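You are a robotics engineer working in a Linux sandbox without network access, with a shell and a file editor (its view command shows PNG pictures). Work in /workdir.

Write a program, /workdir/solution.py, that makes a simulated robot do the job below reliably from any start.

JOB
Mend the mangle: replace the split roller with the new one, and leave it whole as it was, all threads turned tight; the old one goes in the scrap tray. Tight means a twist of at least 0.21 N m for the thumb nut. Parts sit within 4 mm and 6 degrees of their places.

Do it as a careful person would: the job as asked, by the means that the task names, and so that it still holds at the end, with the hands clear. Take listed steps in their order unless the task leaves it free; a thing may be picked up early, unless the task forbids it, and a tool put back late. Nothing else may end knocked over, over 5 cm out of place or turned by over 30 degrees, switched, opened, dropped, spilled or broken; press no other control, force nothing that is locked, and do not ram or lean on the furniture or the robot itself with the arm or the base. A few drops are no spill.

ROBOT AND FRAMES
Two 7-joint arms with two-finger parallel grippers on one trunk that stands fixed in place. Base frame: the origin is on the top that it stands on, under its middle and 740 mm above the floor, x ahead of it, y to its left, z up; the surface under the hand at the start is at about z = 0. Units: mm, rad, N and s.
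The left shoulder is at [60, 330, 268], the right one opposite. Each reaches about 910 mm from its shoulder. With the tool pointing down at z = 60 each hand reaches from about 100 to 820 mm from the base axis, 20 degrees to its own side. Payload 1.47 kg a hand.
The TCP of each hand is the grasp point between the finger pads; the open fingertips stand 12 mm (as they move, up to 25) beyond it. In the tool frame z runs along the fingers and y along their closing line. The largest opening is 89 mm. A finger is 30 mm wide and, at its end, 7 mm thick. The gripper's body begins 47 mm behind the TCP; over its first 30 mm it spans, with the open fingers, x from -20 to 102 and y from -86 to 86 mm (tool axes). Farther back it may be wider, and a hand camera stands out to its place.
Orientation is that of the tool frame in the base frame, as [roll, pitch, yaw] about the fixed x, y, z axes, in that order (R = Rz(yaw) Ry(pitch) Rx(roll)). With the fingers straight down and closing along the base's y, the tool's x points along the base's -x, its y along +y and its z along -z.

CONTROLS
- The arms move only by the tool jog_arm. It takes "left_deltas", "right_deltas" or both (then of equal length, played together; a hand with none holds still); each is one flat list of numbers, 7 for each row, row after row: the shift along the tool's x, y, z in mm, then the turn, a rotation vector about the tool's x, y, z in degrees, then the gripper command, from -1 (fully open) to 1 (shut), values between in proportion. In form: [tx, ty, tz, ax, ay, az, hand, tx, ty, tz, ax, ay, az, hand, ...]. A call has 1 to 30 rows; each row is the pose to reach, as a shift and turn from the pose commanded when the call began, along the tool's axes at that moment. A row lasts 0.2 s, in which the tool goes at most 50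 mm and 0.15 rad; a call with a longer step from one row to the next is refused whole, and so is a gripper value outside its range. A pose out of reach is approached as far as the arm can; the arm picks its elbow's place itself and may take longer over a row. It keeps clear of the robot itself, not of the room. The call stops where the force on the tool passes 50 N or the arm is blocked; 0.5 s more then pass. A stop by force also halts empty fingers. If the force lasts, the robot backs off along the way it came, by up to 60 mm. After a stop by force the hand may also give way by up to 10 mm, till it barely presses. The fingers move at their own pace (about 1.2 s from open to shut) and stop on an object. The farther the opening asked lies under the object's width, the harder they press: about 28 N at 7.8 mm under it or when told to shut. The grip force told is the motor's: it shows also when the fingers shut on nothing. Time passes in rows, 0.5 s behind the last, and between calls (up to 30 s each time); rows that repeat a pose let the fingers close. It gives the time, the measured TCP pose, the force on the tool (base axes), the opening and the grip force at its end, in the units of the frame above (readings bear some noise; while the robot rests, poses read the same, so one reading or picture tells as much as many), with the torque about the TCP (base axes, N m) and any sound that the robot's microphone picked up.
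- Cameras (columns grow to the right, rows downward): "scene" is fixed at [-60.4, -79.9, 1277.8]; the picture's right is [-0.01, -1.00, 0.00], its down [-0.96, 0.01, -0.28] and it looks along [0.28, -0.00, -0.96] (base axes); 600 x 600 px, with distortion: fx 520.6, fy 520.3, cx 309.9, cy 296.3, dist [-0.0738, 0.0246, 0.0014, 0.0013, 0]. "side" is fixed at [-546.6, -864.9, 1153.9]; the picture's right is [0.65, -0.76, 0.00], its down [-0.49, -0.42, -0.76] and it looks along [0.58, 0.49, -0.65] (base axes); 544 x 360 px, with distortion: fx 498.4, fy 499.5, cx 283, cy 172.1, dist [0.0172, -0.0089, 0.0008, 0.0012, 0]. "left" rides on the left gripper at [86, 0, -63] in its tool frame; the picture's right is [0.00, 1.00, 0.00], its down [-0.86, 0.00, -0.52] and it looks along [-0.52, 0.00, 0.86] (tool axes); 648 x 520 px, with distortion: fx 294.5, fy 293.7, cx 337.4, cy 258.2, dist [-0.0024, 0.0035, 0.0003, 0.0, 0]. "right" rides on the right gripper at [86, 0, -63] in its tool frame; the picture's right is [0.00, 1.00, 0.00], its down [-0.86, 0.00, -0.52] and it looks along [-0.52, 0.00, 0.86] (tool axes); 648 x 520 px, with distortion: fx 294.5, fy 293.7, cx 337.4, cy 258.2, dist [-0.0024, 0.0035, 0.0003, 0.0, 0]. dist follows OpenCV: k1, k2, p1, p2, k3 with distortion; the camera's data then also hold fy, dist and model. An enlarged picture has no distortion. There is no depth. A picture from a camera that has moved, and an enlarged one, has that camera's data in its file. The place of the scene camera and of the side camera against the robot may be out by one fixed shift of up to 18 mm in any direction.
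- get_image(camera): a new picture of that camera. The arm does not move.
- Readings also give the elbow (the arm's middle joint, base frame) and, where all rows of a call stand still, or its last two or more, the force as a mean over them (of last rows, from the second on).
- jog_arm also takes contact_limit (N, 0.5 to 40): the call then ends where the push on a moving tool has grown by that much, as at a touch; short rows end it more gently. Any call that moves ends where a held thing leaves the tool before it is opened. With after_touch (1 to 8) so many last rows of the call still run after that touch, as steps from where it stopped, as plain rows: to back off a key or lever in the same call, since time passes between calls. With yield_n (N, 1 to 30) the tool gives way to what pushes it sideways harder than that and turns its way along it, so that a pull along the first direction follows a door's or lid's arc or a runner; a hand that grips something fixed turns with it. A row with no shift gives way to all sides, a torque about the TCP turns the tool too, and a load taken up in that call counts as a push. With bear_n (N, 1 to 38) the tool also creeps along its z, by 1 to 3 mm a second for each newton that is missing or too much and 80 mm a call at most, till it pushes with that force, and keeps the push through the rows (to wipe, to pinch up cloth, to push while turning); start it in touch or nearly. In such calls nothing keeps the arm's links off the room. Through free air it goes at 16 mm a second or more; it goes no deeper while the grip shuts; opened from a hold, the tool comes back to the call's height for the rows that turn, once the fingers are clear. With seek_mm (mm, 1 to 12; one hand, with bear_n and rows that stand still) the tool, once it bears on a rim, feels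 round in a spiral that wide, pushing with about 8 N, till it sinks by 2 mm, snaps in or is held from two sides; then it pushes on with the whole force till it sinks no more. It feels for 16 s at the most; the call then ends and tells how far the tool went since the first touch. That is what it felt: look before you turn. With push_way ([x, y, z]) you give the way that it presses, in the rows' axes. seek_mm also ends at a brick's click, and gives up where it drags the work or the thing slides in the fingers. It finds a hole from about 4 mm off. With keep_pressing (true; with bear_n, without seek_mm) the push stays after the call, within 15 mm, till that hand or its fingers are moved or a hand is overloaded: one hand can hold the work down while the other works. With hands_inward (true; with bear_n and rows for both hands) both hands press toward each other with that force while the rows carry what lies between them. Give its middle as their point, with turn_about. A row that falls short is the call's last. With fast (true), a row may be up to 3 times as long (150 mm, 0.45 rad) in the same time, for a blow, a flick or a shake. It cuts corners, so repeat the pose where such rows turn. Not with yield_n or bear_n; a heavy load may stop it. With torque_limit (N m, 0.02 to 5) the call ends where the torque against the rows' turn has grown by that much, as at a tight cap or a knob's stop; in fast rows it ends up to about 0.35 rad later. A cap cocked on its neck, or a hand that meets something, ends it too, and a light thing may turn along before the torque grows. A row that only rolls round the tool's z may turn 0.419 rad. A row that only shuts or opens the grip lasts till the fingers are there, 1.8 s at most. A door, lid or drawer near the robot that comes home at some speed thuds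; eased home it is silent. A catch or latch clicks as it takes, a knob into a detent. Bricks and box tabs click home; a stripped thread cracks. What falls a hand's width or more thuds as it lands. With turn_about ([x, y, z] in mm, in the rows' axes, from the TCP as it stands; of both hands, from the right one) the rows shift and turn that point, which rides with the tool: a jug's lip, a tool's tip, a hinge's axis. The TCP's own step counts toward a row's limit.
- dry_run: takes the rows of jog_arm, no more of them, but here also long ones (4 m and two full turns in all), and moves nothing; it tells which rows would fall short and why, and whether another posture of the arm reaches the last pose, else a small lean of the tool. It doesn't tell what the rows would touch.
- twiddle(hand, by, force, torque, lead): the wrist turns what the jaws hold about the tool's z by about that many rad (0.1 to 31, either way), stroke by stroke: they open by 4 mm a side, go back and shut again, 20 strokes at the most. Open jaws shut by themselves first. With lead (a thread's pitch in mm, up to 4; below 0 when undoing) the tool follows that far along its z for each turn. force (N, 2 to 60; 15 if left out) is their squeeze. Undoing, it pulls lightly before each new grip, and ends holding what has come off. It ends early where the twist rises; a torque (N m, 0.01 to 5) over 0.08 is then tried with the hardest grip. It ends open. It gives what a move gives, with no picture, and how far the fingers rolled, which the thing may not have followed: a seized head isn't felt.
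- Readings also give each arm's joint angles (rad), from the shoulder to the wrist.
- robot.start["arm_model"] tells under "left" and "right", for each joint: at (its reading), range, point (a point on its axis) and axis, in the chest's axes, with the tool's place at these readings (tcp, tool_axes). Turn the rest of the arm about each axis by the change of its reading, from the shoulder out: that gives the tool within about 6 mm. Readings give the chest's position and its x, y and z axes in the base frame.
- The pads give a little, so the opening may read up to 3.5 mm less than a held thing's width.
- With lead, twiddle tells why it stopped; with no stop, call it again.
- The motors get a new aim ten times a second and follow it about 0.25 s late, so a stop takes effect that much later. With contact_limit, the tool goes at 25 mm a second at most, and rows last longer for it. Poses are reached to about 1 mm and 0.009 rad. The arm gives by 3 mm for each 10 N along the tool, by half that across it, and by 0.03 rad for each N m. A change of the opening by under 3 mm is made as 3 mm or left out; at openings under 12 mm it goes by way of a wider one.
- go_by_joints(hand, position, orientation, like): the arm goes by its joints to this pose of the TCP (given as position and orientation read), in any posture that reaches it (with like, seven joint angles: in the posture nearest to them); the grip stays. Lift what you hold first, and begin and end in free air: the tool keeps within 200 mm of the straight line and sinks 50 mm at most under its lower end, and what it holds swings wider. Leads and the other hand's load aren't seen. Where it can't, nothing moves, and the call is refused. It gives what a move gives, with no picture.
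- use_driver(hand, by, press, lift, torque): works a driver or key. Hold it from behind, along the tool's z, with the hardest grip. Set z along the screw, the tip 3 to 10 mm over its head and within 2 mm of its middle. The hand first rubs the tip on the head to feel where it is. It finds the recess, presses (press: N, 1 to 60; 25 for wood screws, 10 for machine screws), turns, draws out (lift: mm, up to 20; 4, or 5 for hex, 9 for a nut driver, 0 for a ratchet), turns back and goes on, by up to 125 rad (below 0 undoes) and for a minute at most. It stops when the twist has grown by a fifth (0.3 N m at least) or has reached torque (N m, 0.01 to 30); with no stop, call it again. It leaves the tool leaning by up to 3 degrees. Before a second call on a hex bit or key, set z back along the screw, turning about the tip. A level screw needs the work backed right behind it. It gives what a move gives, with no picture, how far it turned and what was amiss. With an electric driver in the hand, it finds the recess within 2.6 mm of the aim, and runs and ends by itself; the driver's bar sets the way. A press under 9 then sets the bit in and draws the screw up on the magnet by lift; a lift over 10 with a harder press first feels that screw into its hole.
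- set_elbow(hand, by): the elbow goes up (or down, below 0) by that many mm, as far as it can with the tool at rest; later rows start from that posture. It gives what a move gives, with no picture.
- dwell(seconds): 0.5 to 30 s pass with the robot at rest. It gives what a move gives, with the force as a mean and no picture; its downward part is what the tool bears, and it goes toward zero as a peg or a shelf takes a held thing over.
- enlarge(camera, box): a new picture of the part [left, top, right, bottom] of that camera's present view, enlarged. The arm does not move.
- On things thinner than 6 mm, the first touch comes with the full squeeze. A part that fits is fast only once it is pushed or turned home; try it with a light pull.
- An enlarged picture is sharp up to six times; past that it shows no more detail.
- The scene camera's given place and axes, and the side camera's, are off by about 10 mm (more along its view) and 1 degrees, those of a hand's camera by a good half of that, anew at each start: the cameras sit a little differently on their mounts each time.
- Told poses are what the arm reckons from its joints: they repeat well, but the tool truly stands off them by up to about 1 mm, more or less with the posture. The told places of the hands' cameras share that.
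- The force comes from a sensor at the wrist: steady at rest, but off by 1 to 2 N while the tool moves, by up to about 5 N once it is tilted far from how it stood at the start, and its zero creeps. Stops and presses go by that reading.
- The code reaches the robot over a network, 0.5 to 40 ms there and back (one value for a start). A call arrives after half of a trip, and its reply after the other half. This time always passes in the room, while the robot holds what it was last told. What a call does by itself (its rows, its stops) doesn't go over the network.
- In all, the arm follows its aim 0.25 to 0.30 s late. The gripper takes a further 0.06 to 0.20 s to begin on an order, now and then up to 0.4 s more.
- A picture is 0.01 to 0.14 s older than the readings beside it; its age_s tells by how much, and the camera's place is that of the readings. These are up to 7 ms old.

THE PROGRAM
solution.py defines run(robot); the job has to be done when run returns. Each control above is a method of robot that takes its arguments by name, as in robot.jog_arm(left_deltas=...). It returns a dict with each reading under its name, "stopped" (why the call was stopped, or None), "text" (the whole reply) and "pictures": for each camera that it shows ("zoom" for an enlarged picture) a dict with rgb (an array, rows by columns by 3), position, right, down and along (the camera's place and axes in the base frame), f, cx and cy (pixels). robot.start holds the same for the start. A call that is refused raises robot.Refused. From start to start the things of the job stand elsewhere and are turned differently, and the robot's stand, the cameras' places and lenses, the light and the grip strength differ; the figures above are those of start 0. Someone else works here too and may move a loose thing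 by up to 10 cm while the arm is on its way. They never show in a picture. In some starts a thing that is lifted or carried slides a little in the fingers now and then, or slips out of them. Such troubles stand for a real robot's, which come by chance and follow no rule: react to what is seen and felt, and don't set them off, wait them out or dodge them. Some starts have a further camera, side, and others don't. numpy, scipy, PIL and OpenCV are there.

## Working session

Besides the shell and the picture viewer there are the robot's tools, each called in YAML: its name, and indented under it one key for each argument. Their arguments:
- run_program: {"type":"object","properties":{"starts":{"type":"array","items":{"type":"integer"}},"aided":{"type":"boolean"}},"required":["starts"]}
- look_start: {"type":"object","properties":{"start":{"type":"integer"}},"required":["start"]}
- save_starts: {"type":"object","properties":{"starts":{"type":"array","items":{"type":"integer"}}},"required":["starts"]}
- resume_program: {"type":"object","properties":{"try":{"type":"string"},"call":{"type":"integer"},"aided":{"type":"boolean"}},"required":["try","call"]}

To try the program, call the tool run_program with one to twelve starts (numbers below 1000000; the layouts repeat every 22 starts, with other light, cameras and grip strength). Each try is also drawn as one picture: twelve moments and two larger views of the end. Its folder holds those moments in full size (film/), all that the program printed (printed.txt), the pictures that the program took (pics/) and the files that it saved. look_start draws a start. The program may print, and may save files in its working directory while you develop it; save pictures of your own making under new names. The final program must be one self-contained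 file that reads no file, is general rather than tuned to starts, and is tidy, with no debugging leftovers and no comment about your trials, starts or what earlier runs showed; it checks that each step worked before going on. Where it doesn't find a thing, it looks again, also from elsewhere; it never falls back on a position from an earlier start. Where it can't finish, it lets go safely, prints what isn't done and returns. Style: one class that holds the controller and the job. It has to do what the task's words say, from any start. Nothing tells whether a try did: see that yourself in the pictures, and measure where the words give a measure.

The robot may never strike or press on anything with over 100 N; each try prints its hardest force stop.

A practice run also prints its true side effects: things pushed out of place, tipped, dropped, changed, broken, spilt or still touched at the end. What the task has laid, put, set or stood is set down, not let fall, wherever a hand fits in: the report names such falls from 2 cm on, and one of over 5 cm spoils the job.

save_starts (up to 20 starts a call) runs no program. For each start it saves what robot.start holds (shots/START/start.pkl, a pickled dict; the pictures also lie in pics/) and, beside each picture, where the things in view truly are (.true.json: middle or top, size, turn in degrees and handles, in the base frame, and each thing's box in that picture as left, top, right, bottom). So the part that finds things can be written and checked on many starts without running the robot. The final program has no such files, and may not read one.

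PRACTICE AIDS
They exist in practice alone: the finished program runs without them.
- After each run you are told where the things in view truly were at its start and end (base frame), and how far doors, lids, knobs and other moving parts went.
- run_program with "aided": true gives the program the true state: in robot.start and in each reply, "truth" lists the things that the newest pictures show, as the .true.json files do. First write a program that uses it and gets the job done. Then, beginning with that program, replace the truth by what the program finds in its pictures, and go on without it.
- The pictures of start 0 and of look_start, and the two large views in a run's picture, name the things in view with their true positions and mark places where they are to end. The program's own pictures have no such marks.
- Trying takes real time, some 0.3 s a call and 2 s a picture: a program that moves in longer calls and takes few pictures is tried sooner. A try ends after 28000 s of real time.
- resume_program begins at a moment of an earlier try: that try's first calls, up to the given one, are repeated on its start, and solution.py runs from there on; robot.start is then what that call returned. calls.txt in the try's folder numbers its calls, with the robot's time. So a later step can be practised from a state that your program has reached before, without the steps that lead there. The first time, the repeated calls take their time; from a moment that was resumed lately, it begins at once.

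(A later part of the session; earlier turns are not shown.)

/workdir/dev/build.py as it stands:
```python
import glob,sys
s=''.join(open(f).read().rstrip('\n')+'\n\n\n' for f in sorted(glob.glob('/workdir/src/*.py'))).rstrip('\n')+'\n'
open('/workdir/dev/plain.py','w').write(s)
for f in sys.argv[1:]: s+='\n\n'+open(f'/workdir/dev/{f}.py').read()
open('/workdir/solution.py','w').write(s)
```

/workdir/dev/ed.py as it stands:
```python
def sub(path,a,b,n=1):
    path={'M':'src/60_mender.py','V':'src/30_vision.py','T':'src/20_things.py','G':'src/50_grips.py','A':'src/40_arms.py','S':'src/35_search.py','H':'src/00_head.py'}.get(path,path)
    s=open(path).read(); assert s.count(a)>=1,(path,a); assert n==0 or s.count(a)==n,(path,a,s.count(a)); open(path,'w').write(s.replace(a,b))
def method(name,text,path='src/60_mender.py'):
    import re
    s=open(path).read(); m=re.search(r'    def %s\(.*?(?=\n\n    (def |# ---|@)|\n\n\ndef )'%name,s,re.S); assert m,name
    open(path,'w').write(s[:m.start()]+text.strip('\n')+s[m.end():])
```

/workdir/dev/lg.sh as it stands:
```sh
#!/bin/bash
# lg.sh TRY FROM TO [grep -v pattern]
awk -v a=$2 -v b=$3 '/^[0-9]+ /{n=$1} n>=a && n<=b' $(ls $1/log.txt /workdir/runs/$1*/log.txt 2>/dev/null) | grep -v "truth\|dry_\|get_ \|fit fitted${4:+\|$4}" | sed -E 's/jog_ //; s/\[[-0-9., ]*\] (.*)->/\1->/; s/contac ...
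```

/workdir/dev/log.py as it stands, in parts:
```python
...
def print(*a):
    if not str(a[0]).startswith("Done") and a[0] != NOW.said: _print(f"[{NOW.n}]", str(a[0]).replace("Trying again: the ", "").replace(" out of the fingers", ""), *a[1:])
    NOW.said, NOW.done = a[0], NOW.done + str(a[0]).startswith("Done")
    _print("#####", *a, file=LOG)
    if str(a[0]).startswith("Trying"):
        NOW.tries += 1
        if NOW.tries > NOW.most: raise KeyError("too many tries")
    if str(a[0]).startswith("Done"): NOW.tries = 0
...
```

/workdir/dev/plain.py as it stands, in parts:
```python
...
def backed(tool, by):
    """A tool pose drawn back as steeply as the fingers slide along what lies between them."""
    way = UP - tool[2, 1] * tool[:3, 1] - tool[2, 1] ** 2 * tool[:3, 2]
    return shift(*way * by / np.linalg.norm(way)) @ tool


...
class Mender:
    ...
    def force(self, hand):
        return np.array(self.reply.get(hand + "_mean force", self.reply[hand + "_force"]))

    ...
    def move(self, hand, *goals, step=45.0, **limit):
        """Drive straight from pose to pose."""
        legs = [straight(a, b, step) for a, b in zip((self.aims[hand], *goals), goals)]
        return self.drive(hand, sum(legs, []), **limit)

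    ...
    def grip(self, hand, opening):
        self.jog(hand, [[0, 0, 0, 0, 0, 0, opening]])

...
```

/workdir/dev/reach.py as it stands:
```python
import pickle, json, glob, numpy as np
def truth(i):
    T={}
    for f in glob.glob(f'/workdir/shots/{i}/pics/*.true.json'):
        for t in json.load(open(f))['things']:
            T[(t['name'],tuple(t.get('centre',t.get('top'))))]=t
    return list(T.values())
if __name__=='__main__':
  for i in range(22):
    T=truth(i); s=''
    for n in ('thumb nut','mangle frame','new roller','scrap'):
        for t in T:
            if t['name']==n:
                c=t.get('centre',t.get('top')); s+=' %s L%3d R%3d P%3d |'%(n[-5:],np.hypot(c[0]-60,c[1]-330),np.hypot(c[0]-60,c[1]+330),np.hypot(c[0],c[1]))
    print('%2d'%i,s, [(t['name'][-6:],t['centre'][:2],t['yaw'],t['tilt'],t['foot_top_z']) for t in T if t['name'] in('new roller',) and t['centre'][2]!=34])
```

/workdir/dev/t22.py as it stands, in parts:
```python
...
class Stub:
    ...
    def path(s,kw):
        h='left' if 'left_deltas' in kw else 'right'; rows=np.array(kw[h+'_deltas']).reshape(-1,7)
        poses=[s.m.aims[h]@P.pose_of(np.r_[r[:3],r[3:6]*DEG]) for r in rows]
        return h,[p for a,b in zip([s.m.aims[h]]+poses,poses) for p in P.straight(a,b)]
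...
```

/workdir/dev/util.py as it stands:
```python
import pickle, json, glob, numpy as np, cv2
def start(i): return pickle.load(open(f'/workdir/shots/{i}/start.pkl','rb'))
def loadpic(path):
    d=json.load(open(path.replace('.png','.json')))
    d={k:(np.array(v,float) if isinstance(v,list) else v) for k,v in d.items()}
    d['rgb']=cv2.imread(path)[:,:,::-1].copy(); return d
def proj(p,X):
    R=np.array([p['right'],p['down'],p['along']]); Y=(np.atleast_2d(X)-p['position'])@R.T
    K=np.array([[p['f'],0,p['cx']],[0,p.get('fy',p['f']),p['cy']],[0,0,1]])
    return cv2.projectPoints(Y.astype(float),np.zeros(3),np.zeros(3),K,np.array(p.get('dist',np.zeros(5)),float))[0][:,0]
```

```bash
cd /workdir && W=200 dev/lg.sh 040_start172 194 215 "fit measure\|mangle (" | head -30; export OMP_NUM_THREADS=1; (PYTHONWARNINGS=ignore python3 dev/mock.py 6 16 -v 1 2>&1 | grep "==\|!!" & PYTHONWARNINGS=ignore python3 dev/mock.py 12 -v 2 > /tmp/m12.txt 2>&1; wait); grep "==\|!!" /tmp/m12.txt; grep -n -B14 -m1 '!!' /tmp/m12.txt | cut -c1-200
```

```text
194 t334 R go>change_posture 8r -> [260.3,149.5,370.3] (0.0 0.0 158.1) F[-0.2,0.0,0.6] T[-0.01,-0.03,0.01] w56.1 
195 t336 R go_b change_posture>drive_joints -> [264.7,-409.6,369.7] (-0.2 5.5 86.3) F[-0.6,0.1,0.1] T[-0.01,-0.06,0.01] w56.1 
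197 t338 R approach>go 8r -> [238.0,-398.4,118.1] (0.2 5.6 86.3) F[-0.3,0.1,0.3] T[-0.02,-0.05,0.01] w56.1 
 find new roller True 150 [198] (234.9 -461.1 29.2 | 0.0 4.2 86.3) was (234.2 -459.4 31.7 | 0.0 5.6 86.2) shares [0.89,0.82,0.42]
200 t339 R take>move 3r -> [233.8,-461.2,89.3] (0.1 4.3 86.3) F[-0.3,0.4,0.2] T[-0.05,-0.05,0.01] w56.1 
201 t341 R take>move 10r {'cl': 5} -> [234.8,-460.2,67.7] (-0.1 4.4 86.4) F[-1.2,0.8,2.1] T[0.03,-0.08,0.05] w56.3 STOP 7 
##### Trying again: the fingers met something on their way to the new roller.
202 t342 R back_off>grip 1r -> [234.6,-460.2,67.7] (-0.1 4.3 86.4) F[-1.18,0.77,2.22] T[0.01,-0.08,0.05] w56.3 
204 t343 R bring>back_off 3r -> [235.0,-460.4,141.8] (-0.1 4.5 86.4) F[-0.2,-0.1,0.2] T[0.01,-0.03,0.0] w56.1 
206 t347 R approach>go 3r -> [251.3,-401.5,116.0] (8.0 4.2 86.0) F[-0.1,0.2,0.5] T[-0.02,-0.03,0.01] w56.1 
 find new roller True 150 [207] (281.1 -458.3 28.6 | -0.0 3.8 97.9) was (234.9 -461.1 29.2 | 0.0 4.2 86.3) shares [0.83,0.36]
209 t352 R approach>go 4r -> [272.7,-397.9,115.9] (0.5 3.9 97.6) F[-0.2,0.3,0.2] T[-0.04,-0.04,0.01] w56.1 
 find new roller True 150 [210] (281.1 -458.3 28.7 | 0.0 3.9 97.9) was (281.1 -458.3 28.6 | -0.0 3.8 97.9) shares [0.89,0.4]
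212 t353 R take>move 3r -> [281.0,-458.2,88.5] (0.1 3.8 97.6) F[-0.3,-0.2,0.2] T[0.03,-0.05,0.01] w56.1 
213 t356 R take>move 10r {'cl': 5} -> [280.9,-457.3,40.4] (0.1 3.9 97.6) F[0.1,0.2,0.3] T[-0.03,0.01,0.0] w56.1 
 fit has_stayed ROLLER [214] (281.1 -458.2 29.1 | 0.0 4.0 97.8) moved [ 0.09 -0.03 0.41] [ 0.01 0.13 -0.06] share 1.00 n 102
215 t358 R take>grip 1r -> [280.9,-457.3,40.5] (0.1 3.9 97.6) F[-0.15,0.21,0.57] T[-0.02,-0.02,0.01] w43.6 
== start 6: bad [] notes 0 sim 602 cpu 25 calls 356 pics 56 real 42 expo 162 high 0 J 0
== start 16: bad [] notes 0 sim 632 cpu 26 calls 362 pics 54 real 42 expo 161 high 0 J 0
   !! call 196 t 333 left link 6 hits new by 1.9
   !! call 196 t 333 left link 6 hits new by 2.0
   !! call 196 t 333 left link 6 hits new by 2.2
== start 12: bad [] notes 3 sim 605 cpu 28 calls 363 pics 53 real 46 expo 158 high 0 J 0
116-      174 t 298.3 +0.9 left 1 rows -> [428.9 -61.5 140.5] yaw 6 w 44  ['bring', 'take', 'grip']
117-      175 t 302.2 +3.9 left 17 rows -> [428.6 -61.5 225.6] yaw 6 w 44  ['draw_out', 'rise', 'move']
118-      176 t 303.3 +1.1 left 3 rows -> [429.2 -61.4 287.5] yaw 6 w 44  ['draw_out', 'rise', 'move']
119-      cpu 4.5 before call 177
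120-      178 t 310.9 +3.1 left 13 rows -> [336.9 217.  228. ] yaw 95 w 44  ['carry', '<genexpr>', 'go']
121-      180 t 314.3 +2.9 left 12 rows -> [181.8  52.7  74.1] yaw 95 w 44  ['bring', 'set_down', 'move']
122-      181 t 318.3 +4.0 left 19 rows -> [181.4  52.3  38.4] yaw 95 w 44 contact ['bring', 'set_down', 'lower']
123-      182 t 319.2 +0.9 left 1 rows -> [181.5  51.8  37.4] yaw 95 w 56  ['let_go', 'withdraw', 'grip']
124-      183 t 320.5 +1.3 left 4 rows -> [181.3  51.9 117.4] yaw 95 w 56  ['set_down', 'let_go', 'withdraw']
125-  [184 t 321 cpu 18] Done: scrap the split roller.
126-      189 t 324.1 +1.7 left 6 rows -> [181.5  52.3 369.2] yaw 95 w 56  ['<genexpr>', 'go', 'change_posture']
127-      190 t 327.6 left by joints [ 0.38 -0.23 -0.08  2.08  0.36  0.81 -1.54]
128-      192 t 330.3 +2.7 left 11 rows -> [801.7  24.6 141.4] yaw -100 w 56  ['approach', '<genexpr>', 'go']
129-      195 t 331.6 +1.1 left 3 rows -> [823.9  76.9  90.2] yaw -100 w 56  ['bring', 'take', 'move']
130:   !! call 196 t 333 left link 6 hits new by 1.9
```

```bash
cd /workdir && sed -n 126,140p /tmp/m12.txt | cut -c1-200; grep -n "hits" -B25 -A6 dev/mock.py | sed -n 1,70p
```

```text
      189 t 324.1 +1.7 left 6 rows -> [181.5  52.3 369.2] yaw 95 w 56  ['<genexpr>', 'go', 'change_posture']
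      190 t 327.6 left by joints [ 0.38 -0.23 -0.08  2.08  0.36  0.81 -1.54]
      192 t 330.3 +2.7 left 11 rows -> [801.7  24.6 141.4] yaw -100 w 56  ['approach', '<genexpr>', 'go']
      195 t 331.6 +1.1 left 3 rows -> [823.9  76.9  90.2] yaw -100 w 56  ['bring', 'take', 'move']
   !! call 196 t 333 left link 6 hits new by 1.9
   !! call 196 t 333 left link 6 hits new by 2.0
   !! call 196 t 333 left link 6 hits new by 2.2
      196 t 334.1 +2.5 left 10 rows -> [843.3  74.2  46.8] yaw -100 w 56  ['bring', 'take', 'move']
      198 t 335.1 +0.9 left 1 rows -> [843.3  73.8  47.3] yaw -100 w 44  ['bring', 'take', 'grip']
      199 t 336.2 +1.1 left 3 rows -> [843.4  74.9 105.9] yaw -100 w 44  ['take', 'rise', 'move']
      201 t 340.4 +3.9 left 17 rows -> [410.3  12.3 290.6] yaw -174 w 44  ['carry', '<genexpr>', 'go']
      203 t 341.5 +0.9 left 2 rows -> [454.  -59.4 291.1] yaw -174 w 44  ['refit', 'feel_in', 'move']
      204 t 343.0 +1.5 left 5 rows -> [454.2 -59.  225.6] yaw -174 w 44  ['refit', 'feel_in', 'move']
      205 t 349.8 +6.8 left 30 rows -> [454.2 -59.5 142.9] yaw -174 w 44 contact ['refit', 'feel_in', 'lower']
      206 t 350.7 +0.9 left 1 rows -> [453.3 -58.8 141.1] yaw -174 w 56  ['let_go', 'withdraw', 'grip']
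174-        if t.inside and t.kind is P.NUT: t.threaded,t.turns,t.twist=True,6.0,0.0
175-    def step(s,h,goal,rolled):
176-        arm=s.arms[h]; q=s.q[h][None]
177-        for _ in range(4): q,ok=P.step_towards(arm,q,goal[None])
178-        lim=np.array(s.st['arm_model'][h]['range']).T; q=np.clip(q[0],lim[0]+0.02,lim[1]-0.02); q[3]=max(q[3],0.45)
179-        s.q[h]=q; pose=s.fk(h); short=P.gap(pose,goal)[0]>3 or P.gap(pose,goal)[1]>0.05
180-        pose=pose@P.pose_of(np.r_[s.rng.normal(size=3)*0.3,s.rng.normal(size=3)*(0.003,0.003,0.002)]); s.F[h]=np.zeros(3); t=s.held(h)
181-        if t:
182-            want=s.off[h]@pose@t.held
183-            if t.kind is P.NUT and not t.threaded and t.inside and want[2,3]<224.5 and rolled>0: t.threaded,t.turns,t.twist=True,6.0,0.0
184-            if t.threaded:
185-                t.turns-=rolled/2/math.pi
186-                t.twist=max(0,-t.turns*2*math.pi*0.6); s.Tz[h]=t.twist
187-                seat=min((s.M@x.seat for x in s.things if x.kind is P.NUT),key=lambda x:P.gap(x,t.pose)[0])
188-                t.pose=P.raised(seat,min(6,max(t.turns,0))); d=t.pose[:3,3]-want[:3,3]
189-                if t.turns>6 and d[2]<-0.3: t.threaded=False; t.pose=want
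190-                else: s.F[h]=d*(6.7,6.7,3.3); pose=P.shift(*d)@pose
191-            else:
192-                pen=s.support(t,want)-want[2,3]
193-                if pen>0: s.F[h]=np.array([0,0,3.3*pen]); pose=P.raised(pose,pen); want=P.raised(want,pen)
194-                t.pose=want
195-        s.meas[h]=pose
196-        return short
197-    def check(s,h):
198-        t=s.held(h); b=P.arm_balls(s.arms[h],s.q[h],P.hand_balls(s.w[h])); mv=b.links>0
199:        if (b.centres[:,2]-b.radii)[mv].min()<-1: s.note(f'{h} hits table')
200-        for x in s.things:
201-            if x.hand is None:
202-                room=P.room_to_boxes(b.centres,b.radii,x.kind.boxes,x.pose)
203:                if room[mv].min()<(-3.4 if x.kind is P.NUT or x.kind is P.BLOCK else -1.5): s.note(f'{h} link {b.links[mv][room[mv].argmin()]} hits {x.name} by {-room[mv].min():.1f}')
204-                if t and not t.inside and not t.threaded:
205-                    pts=P.moved(P.inverse(x.pose)@t.pose,t.form.points[::5])
206-                    d=max(P.depth_in(body,pts).max() for body in x.form.solids)
207:                    if d>3.2+3*(x.name=='rest'): s.note(f'{t.name} hits {x.name} by {d:.1f}')
208-        o=P.HANDS[1-P.HANDS.index(h)]; ob=P.arm_balls(s.arms[o],s.q[o],P.hand_balls(s.w[o]))
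209-        if P.room_to_balls(b.centres[mv],b.radii[mv],ob.centres,ob.radii)<0: s.note('arms meet')
210-    def rows(s,left_deltas,right_deltas,limit=True):
211-        h='left' if left_deltas is not None else 'right'; rows=np.array(left_deltas or right_deltas,float).reshape(-1,7)
212-        if not 1<=len(rows)<=30 or np.abs(rows[:,6]).max()>1 or not np.isfinite(rows).all(): raise Refused(f'bad rows {len(rows)} {rows[:,6]}')
213-        poses=[P.pose_of(np.r_[r[:3],r[3:6]*DEG]) for r in rows]
```

```bash
cd /workdir && python3 - <<'E'
import sys; sys.path.insert(0,'dev')
from ed import sub
sub('M','''        self.move(hand, backed(tool, 70), over)
''','''        self.move(hand, backed(tool, 70), over)
        free = self.force(hand)
''')
sub('M','''        free = self.force(hand)
        self.grip(hand, 0)
        width =''','''        self.grip(hand, 0)
        width =''')
E
python3 dev/build.py; awk 'length>130' dev/plain.py; python3 -m pyflakes solution.py 2>&1 | head; python3 - <<'E'
import ast,re
src=open('/workdir/solution.py').read(); t=ast.parse(src)
names=[n.name for n in ast.walk(t) if isinstance(n,(ast.FunctionDef,))]+[x.id for n in t.body if isinstance(n,ast.Assign) for tt in n.targets for x in ast.walk(tt) if isinstance(x,ast.Name)]
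print([n for n in names if len(re.findall(r'\b'+n+r'\b',src))<2])
E
sed -n 1,94p src/30_vision.py; sed -n 60,240p src/35_search.py
```

```text
python3.13: No module named pyflakes
['run', '__init__']
# --------------------------------------------------------------------------------------------- vision

def camera_of(picture):
    """The told pose of a picture's camera."""
    pose = shift(*picture["position"])
    pose[:3, :3] = Rotation.from_matrix(np.array([picture[axis] for axis in ("right", "down", "along")]).T).as_matrix()
    return pose


def view_of(picture):
    """A picture without distortion."""
    rgb = np.ascontiguousarray(picture["rgb"][:, :, :3], np.uint8)
    lens = np.array([[picture["f"], 0, picture["cx"]], [0, picture.get("fy", picture["f"]), picture["cy"]], [0, 0, 1.0]])
    if np.any(picture.get("dist", 0)):
        maps = cv2.initUndistortRectifyMap(lens, np.array(picture["dist"], float), None, lens, rgb.shape[1::-1], cv2.CV_32F)
        rgb = cv2.remap(rgb, *maps, cv2.INTER_CUBIC, borderMode=cv2.BORDER_REPLICATE)
    tone = np.sqrt(cv2.GaussianBlur(rgb.astype(np.float32), (0, 0), 0.7) + 12) * 22
    return Record(rgb=rgb, tone=tone, lens=lens, size=np.array(rgb.shape[1::-1]))


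def project(view, points):
    """Pixels and depths of points."""
    local = moved(inverse(view.pose), points)
    depth = local[..., 2]
    return local[..., :2] / np.maximum(depth, 1)[..., None] * view.lens[[0, 1], [0, 1]] + view.lens[:2, 2], depth


def in_picture(view, points, border=2):
    pixels, depth = project(view, points)
    return (depth > 20) & (pixels >= border).all(-1) & (pixels <= view.size - 1 - border).all(-1)


def hidden(eye, points, things):
    """Which points are hidden from the eye by things, given as (shape, pose)."""
    covered = np.zeros(len(points), bool)
    for form, pose in things:
        back = inverse(pose)
        start, rays = moved(back, eye), (points - eye) @ back[:3, :3].T
        lengths = np.linalg.norm(rays, axis=1)
        for body in form.solids:
            offset = body.middle - start
            near = np.flatnonzero(~covered & (offset @ offset - (rays @ offset / lengths) ** 2 < body.radius ** 2))
            if len(near):
                speed = rays[near] @ body.planes[:, :3].T
                speed[np.abs(speed) < 1e-9] = 1e-9
                cross = -(body.planes[:, :3] @ start + body.planes[:, 3]) / speed
                enter = np.where(speed < 0, cross, 0).max(1)
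                leave = np.minimum(np.where(speed > 0, cross, 1).min(1), 1)
                covered[near[(leave - enter) * lengths[near] > 0.6]] = True
    return covered


def behind_robot(view, points):
    rays, centres = points - view.pose[:3, 3], view.balls.centres - view.pose[:3, 3]
    lengths = np.linalg.norm(rays, axis=1, keepdims=True)
    along = np.clip(rays @ centres.T / lengths, 0, lengths)
    return ((centres ** 2).sum(1) - 2 * along * (rays @ centres.T) / lengths + along ** 2 < view.balls.radii ** 2).any(1)


def visible_edges(view, form, pose, others=()):
    """The edge points of a shape that a view shows, and the direction across the edge in the picture."""
    eye = moved(inverse(pose), view.pose[:3, 3])
    sight = eye - form.points
    facing = np.einsum("nij,nj->ni", form.normals, sight / np.linalg.norm(sight, axis=1)[:, None])
    outline = (facing[:, 0] > 0) != (facing[:, 1] > 0)
    index = np.flatnonzero(outline | form.sharp & (facing.min(1) > 0.1))
    points = moved(pose, form.points[index])
    keep = in_picture(view, points, 4)
    index, points = index[keep], points[keep]
    keep = ~hidden(view.pose[:3, 3], points, [(form, pose), *others, *view.covers]) & ~behind_robot(view, points)
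    index, points = index[keep], points[keep]
    pixels = project(view, points)[0]
    along = project(view, points + 0.1 * form.tangents[index] @ pose[:3, :3].T)[0] - pixels
    along /= np.linalg.norm(along, axis=1)[:, None] + 1e-12
    return Record(index=index, points=points, pixels=pixels, along=along, across=along[:, ::-1] * [1, -1],
                  outline=outline[index])


def edge_profiles(view, edges, reach):
    """Strength of the change of colour across each edge point, at offsets from -reach to reach pixels."""
    steps = np.arange(-reach - 1, reach + 2)
    line = edges.pixels[:, None] + edges.across[:, None] * steps[None, :, None]
    colours = sum(cv2.remap(view.tone, (line + edges.along[:, None] * side).astype(np.float32), None, cv2.INTER_LINEAR,
                            borderMode=cv2.BORDER_REPLICATE) for side in (-2, -1, 0, 1, 2)) / 5
    return np.linalg.norm(colours[:, 2:] - colours[:, :-2], axis=2) / 2


def edge_peaks(profiles):
    """Offsets and strengths of the three strongest edges in each profile."""
    left, middle, right = profiles[:, :-2], profiles[:, 1:-1], profiles[:, 2:]
    peaks = np.where((middle > left) & (middle >= right), middle, 0)
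    offsets = 0.5 * (left - right) / np.minimum(left + right - 2 * middle, -1e-6)
    offsets += np.arange(peaks.shape[1]) - peaks.shape[1] // 2
    best = np.argsort(-peaks, axis=1)[:, :3]

def colour_counts(views, masks, colour, points):
    """How many views show each point of a grid, and how many of them show it in the colour."""
    seen, hits = np.zeros((2, *points.shape[:2]), np.float32)
    for view, mask in zip(views, masks):
        pixels, depth = project(view, points)
        states = cv2.remap(mask * (1 + view.colours[colour]), pixels.astype(np.float32), None, cv2.INTER_NEAREST) * (depth > 20)
        seen += states > 0
        hits += states > 1
    return seen, hits


def likely_poses(views, masks, kind, form, lying, grid, allowed):
    """Where on the grid a shape that lies this way matches the colours in the views, best first."""
    cell = grid[0, 1, 0] - grid[0, 0, 0]
    corners = moved(lying, form.corners)
    steps = np.arange(-1, 1.001, 1 / (np.abs(corners[:, :2]).max() * 1.15 // cell + 6))
    steps *= cell / (steps[1] - steps[0])
    patch, layers = grid_of(steps, steps), []
    for z in moved(lying, [(0, 0, level) for level in kind.levels])[:, 2]:
        local = moved(inverse(lying), patch.reshape(-1, 3) + z * UP)
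        for colour in {body.colour for body in form.solids} - {None}:
            inside = np.any([depth_in(body, local) > -cell / 3 for body in form.solids if body.colour == colour], axis=0)
            if inside.any():
                inside = inside.reshape(patch.shape[:2]).astype(np.float32)
                ring = cv2.dilate(inside, np.ones((9, 9))) - cv2.dilate(inside, np.ones((3, 3)))
                seen, hits = colour_counts(views, masks, colour, grid + z * UP)
                layers.append(((hits - seen / 2) / (seen + 0.2), inside / inside.sum() - ring / ring.sum()))
    best, yaws = np.full(grid.shape[:2], -1.0), np.zeros(grid.shape[:2])
    for yaw in np.arange(0, (2 * math.pi if tilt(lying) > 0.5 else kind.repeat) + 1e-3, 6 * DEG):
        spin = cv2.getRotationMatrix2D((len(steps) // 2,) * 2, -yaw / DEG, 1)
        score = sum(cv2.filter2D(evidence, -1, cv2.warpAffine(kernel, spin, kernel.shape), borderType=cv2.BORDER_CONSTANT)
                    for evidence, kernel in layers) / len(layers)
        yaws[score > best] = yaw
        best = np.maximum(best, score)
    best[~allowed] = -1
    found = []
    most, least, share = (6, 0.1, 0.4) if kind is LEAFLET else (3, 0.15, 0.6)
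    least = max(least, share * best.max())
    while len(found) < most and best.max() > least:
        peak = np.unravel_index(best.argmax(), best.shape)
        found.append(upright(*grid[peak], yaws[peak]) @ lying)
        local = moved(inverse(upright(*grid[peak], yaws[peak])), grid)
        best[np.hypot(local[..., 0] / max(10 * cell, 0.7 * corners[:, 0].max()), local[..., 1] / (10 * cell)) < 1] = -1
    return found


def brass_shares(views, masks, points, others):
    """For each view that shows enough of the points, the share of them that show brass or its glare."""
    shares = []
    for view, mask in zip(views, masks):
        seen, hits = colour_counts([view], [mask], "gleam", points[None])
        seen = (seen[0] > 0) & ~hidden(view.pose[:3, 3], points, others)
        if seen.mean() > 0.4:
            shares.append(hits[0, seen].mean())
    return shares


def brass_spots(views, masks, others):
    """Points at any height at which several views show brass, best first."""
    points = [np.zeros((1, 3))]
    for view, mask in zip(views, masks):
        _, _, stats, centres = cv2.connectedComponentsWithStats(mask * view.colours["brass"])
        for centre in centres[1:][stats[1:, cv2.CC_STAT_AREA] > 30]:
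            eye, ray = view.pose[:3, 3], view.pose[:3, :3] @ np.linalg.solve(view.lens, (*centre, 1))
            if ray[2] < -0.2:
                points.append(eye + np.outer((np.arange(8, 260, 3) - eye[2]) / ray[2], ray))
    points = np.concatenate(points)
    clouds = points[:, None] + 7 * np.r_[np.eye(3), -np.eye(3), np.zeros((1, 3))]
    score, found = np.zeros(len(points)), []
    for view, mask in zip(views, masks):
        seen, hits = colour_counts([view], [mask], "brass", clouds)
        score += hits.mean(1) - 0.5 * (seen - hits).mean(1) * ~hidden(view.pose[:3, 3], points, others)
    while len(found) < 2 and score.max() > 1.3:
        found.append(points[score.argmax()])
        score[np.linalg.norm(points - found[-1], axis=1) < 40] = 0
    return found


def brass_poses(views, masks, kind, spot):
    """Poses near a spot in which a small part, turned any way, lies best within the brass of the views."""
    random, points = np.random.default_rng(0), 0.9 * (kind.outposts - kind.middle)
    places, turns = np.tile(spot, (12, 1)), Rotation.random(12, random)
    for width, angle in ((3, 2.0), (3, 2.0), (2.5, 0.3), (1.5, 0.15), (0.8, 0.08)):
        tried_places = places.repeat(400, axis=0) + width * random.normal(size=(4800, 3))
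        tried_turns = Rotation.from_rotvec(angle * random.normal(size=(4800, 3))) * turns[np.arange(12).repeat(400)]
        clouds = tried_places[:, None] + points @ np.swapaxes(tried_turns.as_matrix(), 1, 2)
        score = colour_counts(views, masks, "brass", clouds)[1].mean(1) - 0.1 * np.maximum(-clouds[..., 2].min(1), 0)
        best = score.reshape(12, 400).argmax(1) + 400 * np.arange(12)
        places, turns = tried_places[best], tried_turns[best]
    return [pose_of(np.r_[places[index], turns[index].as_rotvec()]) @ shift(*-kind.middle) for index in np.argsort(-score[best])]


def outline_of(mask):
    """A mask filled up to its convex outline."""
    filled = np.zeros(mask.shape, np.uint8)
    if mask.any():
        cv2.fillConvexPoly(filled, cv2.convexHull(cv2.findNonZero(mask.astype(np.uint8))), 1)
    return filled


def leaning_poses(views, masks, marks, kind, spot):
    """Poses round a spot in which a long part, with one end down and the other one up, lies best within the marks.
    Against other things and the room the marks count less, and their lack not at all."""
    random, gains = np.random.default_rng(0), []
    for view, mask, mark in zip(views, masks, marks):
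        against_table = mask * outline_of(cv2.erode(view.colours["table"], np.ones((9, 9))))
        gains.append(np.where(against_table, 1.5 * mark - 0.5, 0.7 * mark).astype(np.float32))
    body = outposts_of(kind.core) - kind.middle
    axis = np.outer(np.linspace(-1, 1, 12), (body[:, 0].max(), 0, 0))
    tries = random.uniform((-170, -170, 4, 0, 0.15, 0), (170, 170, 5, 2 * math.pi, 1.1, 0), (30000, 6)) + [*spot[:2], 0, 0, 0, 0]
    for points, blur, width in ((axis, 5, 1), (axis, 3, 0.5), (body, 1.5, 0.25), (body, 1, 0.1), (body, 0.7, 0)):
        turns = Rotation.from_euler("xyz", tries[:, :2:-1]).as_matrix()
        places = np.c_[tries[:, :2], np.clip(tries[:, 2], 0, 14) - ((kind.outposts - kind.middle) @ turns[:, 2].T).min(0)]
        clouds, score = places[:, None] + points @ np.swapaxes(turns, 1, 2), 0
        for view, gain in zip(views, gains):
            pixels, depth = project(view, clouds)
            soft = cv2.GaussianBlur(gain, (0, 0), blur)
            score += (cv2.remap(soft, pixels.astype(np.float32), None, cv2.INTER_LINEAR) * (depth > 20)).mean(1)
        best = np.argsort(-score)[:100] if width == 1 else score.reshape(100, 200).argmax(1) + 200 * np.arange(100)
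        tries = tries[best].repeat(200, axis=0) + width * random.normal(size=(20000, 6)) * (14, 14, 8, 0.15, 0.15, 2.5)
    best = best[np.argsort(-score[best])[:4]]
    return [pose_of(six) @ shift(*-kind.middle) for six in np.c_[places[best], Rotation.from_matrix(turns[best]).as_rotvec()]]


def dropped(kind, pose, things):
    """A pose lowered from high over the table till a part meets one of the things or the table."""
    pose = raised(resting(kind.form, pose), 240)
    for _ in range(60):
        if intrusion(moved(pose, kind.form.points), things) > 1:
            break
        pose = raised(pose, -4)
    return pose


def levelled(kind, pose):
    """A part's pose turned about its middle till it lies as in the nearest of its rests."""
    up = max((rest[2, :3] for rest in kind.rests), key=lambda up: up @ pose[2, :3])
    angle = math.acos(min(1.0, up @ pose[2, :3]))
    return pose @ shift(*kind.middle) @ turn(*np.cross(up, pose[2, :3]) / np.sinc(angle / math.pi)) @ shift(*-kind.middle)


def is_level(kind, pose):
    return gap(pose, levelled(kind, pose))[1] < 0.1


def settled(kind, pose):
    """A measured pose made plausible: a part that all but touches the table lies on it."""
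    if kind is ROLLER:
        pose = pose @ turn(x=-math.atan2(pose[2, 1], pose[2, 2]))
    if moved(pose, kind.form.corners)[:, 2].min() > 2:
        return pose
    return resting(kind.form, levelled(kind, pose) if kind.brass and is_level(kind, pose) else pose)


def is_at_rest(kind, pose):
    return any(np.allclose(pose[2], rest[2], atol=0.01) for rest in kind.rests)


def twins_of(kind, pose):
    """The pose, if any, in which a part that lies at rest shows almost the same outline, though it is the other way round."""
    if kind is NUT and is_at_rest(kind, pose):
        return [resting(kind.form, pose @ shift(z=22) @ turn(y=math.pi))]
    return [pose @ BLOCK_FLIP] * bool(kind is BLOCK and is_at_rest(kind, pose) and tilt(pose) < 2 and abs(pose[2, 0]) < 0.1)


def spreads_of(kind, guess):
    """How far a guessed pose may be off in a rough fit, or None if it needs none, and in the fine one."""
    if kind is FRAME:
        return None, [15, 15, 6, 0.012, 0.012, 0.08]
    if kind is ROLLER:
        return None, [8, 6, 6, 0.001, 0.06, 0.06]
    if kind is TRAY or kind is REST or kind is LEAFLET:
        return [20, 20, 1.5, 0.003, 0.003, 0.08], [8, 8, 2, 0.005, 0.005, 0.04]
    if is_at_rest(kind, guess):
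        return None, [8, 8, 0, 0, 0, 0.06] if is_long(kind) else [3, 3, 0, 0, 0, 0.25]
    if is_long(kind):
        return [10, 10, 8, 0.25, 0.06, 0.06], [4, 3, 3, 0.1, 0.02, 0.02]
    return None, [2.5, 2.5, 2.5, 0.15, 0.15, 0.15]
```

```bash
cd /workdir && python3 dev/build.py && wc -l solution.py && cmp solution.py dev/plain.py && ls && timeout 500 python3 dev/mock.py 6 12 2>&1 | tail -20
```

```text
2176 solution.py
dev
pics
runs
shots
solution.py
src
start0
summ.py
== start 6: bad [] notes 0 sim 611 cpu 34 calls 356 pics 56 real 40 expo 163 high 0 J 0
== start 12: bad [] notes 0 sim 615 cpu 38 calls 372 pics 53 real 45 expo 158 high 0 J 0
```

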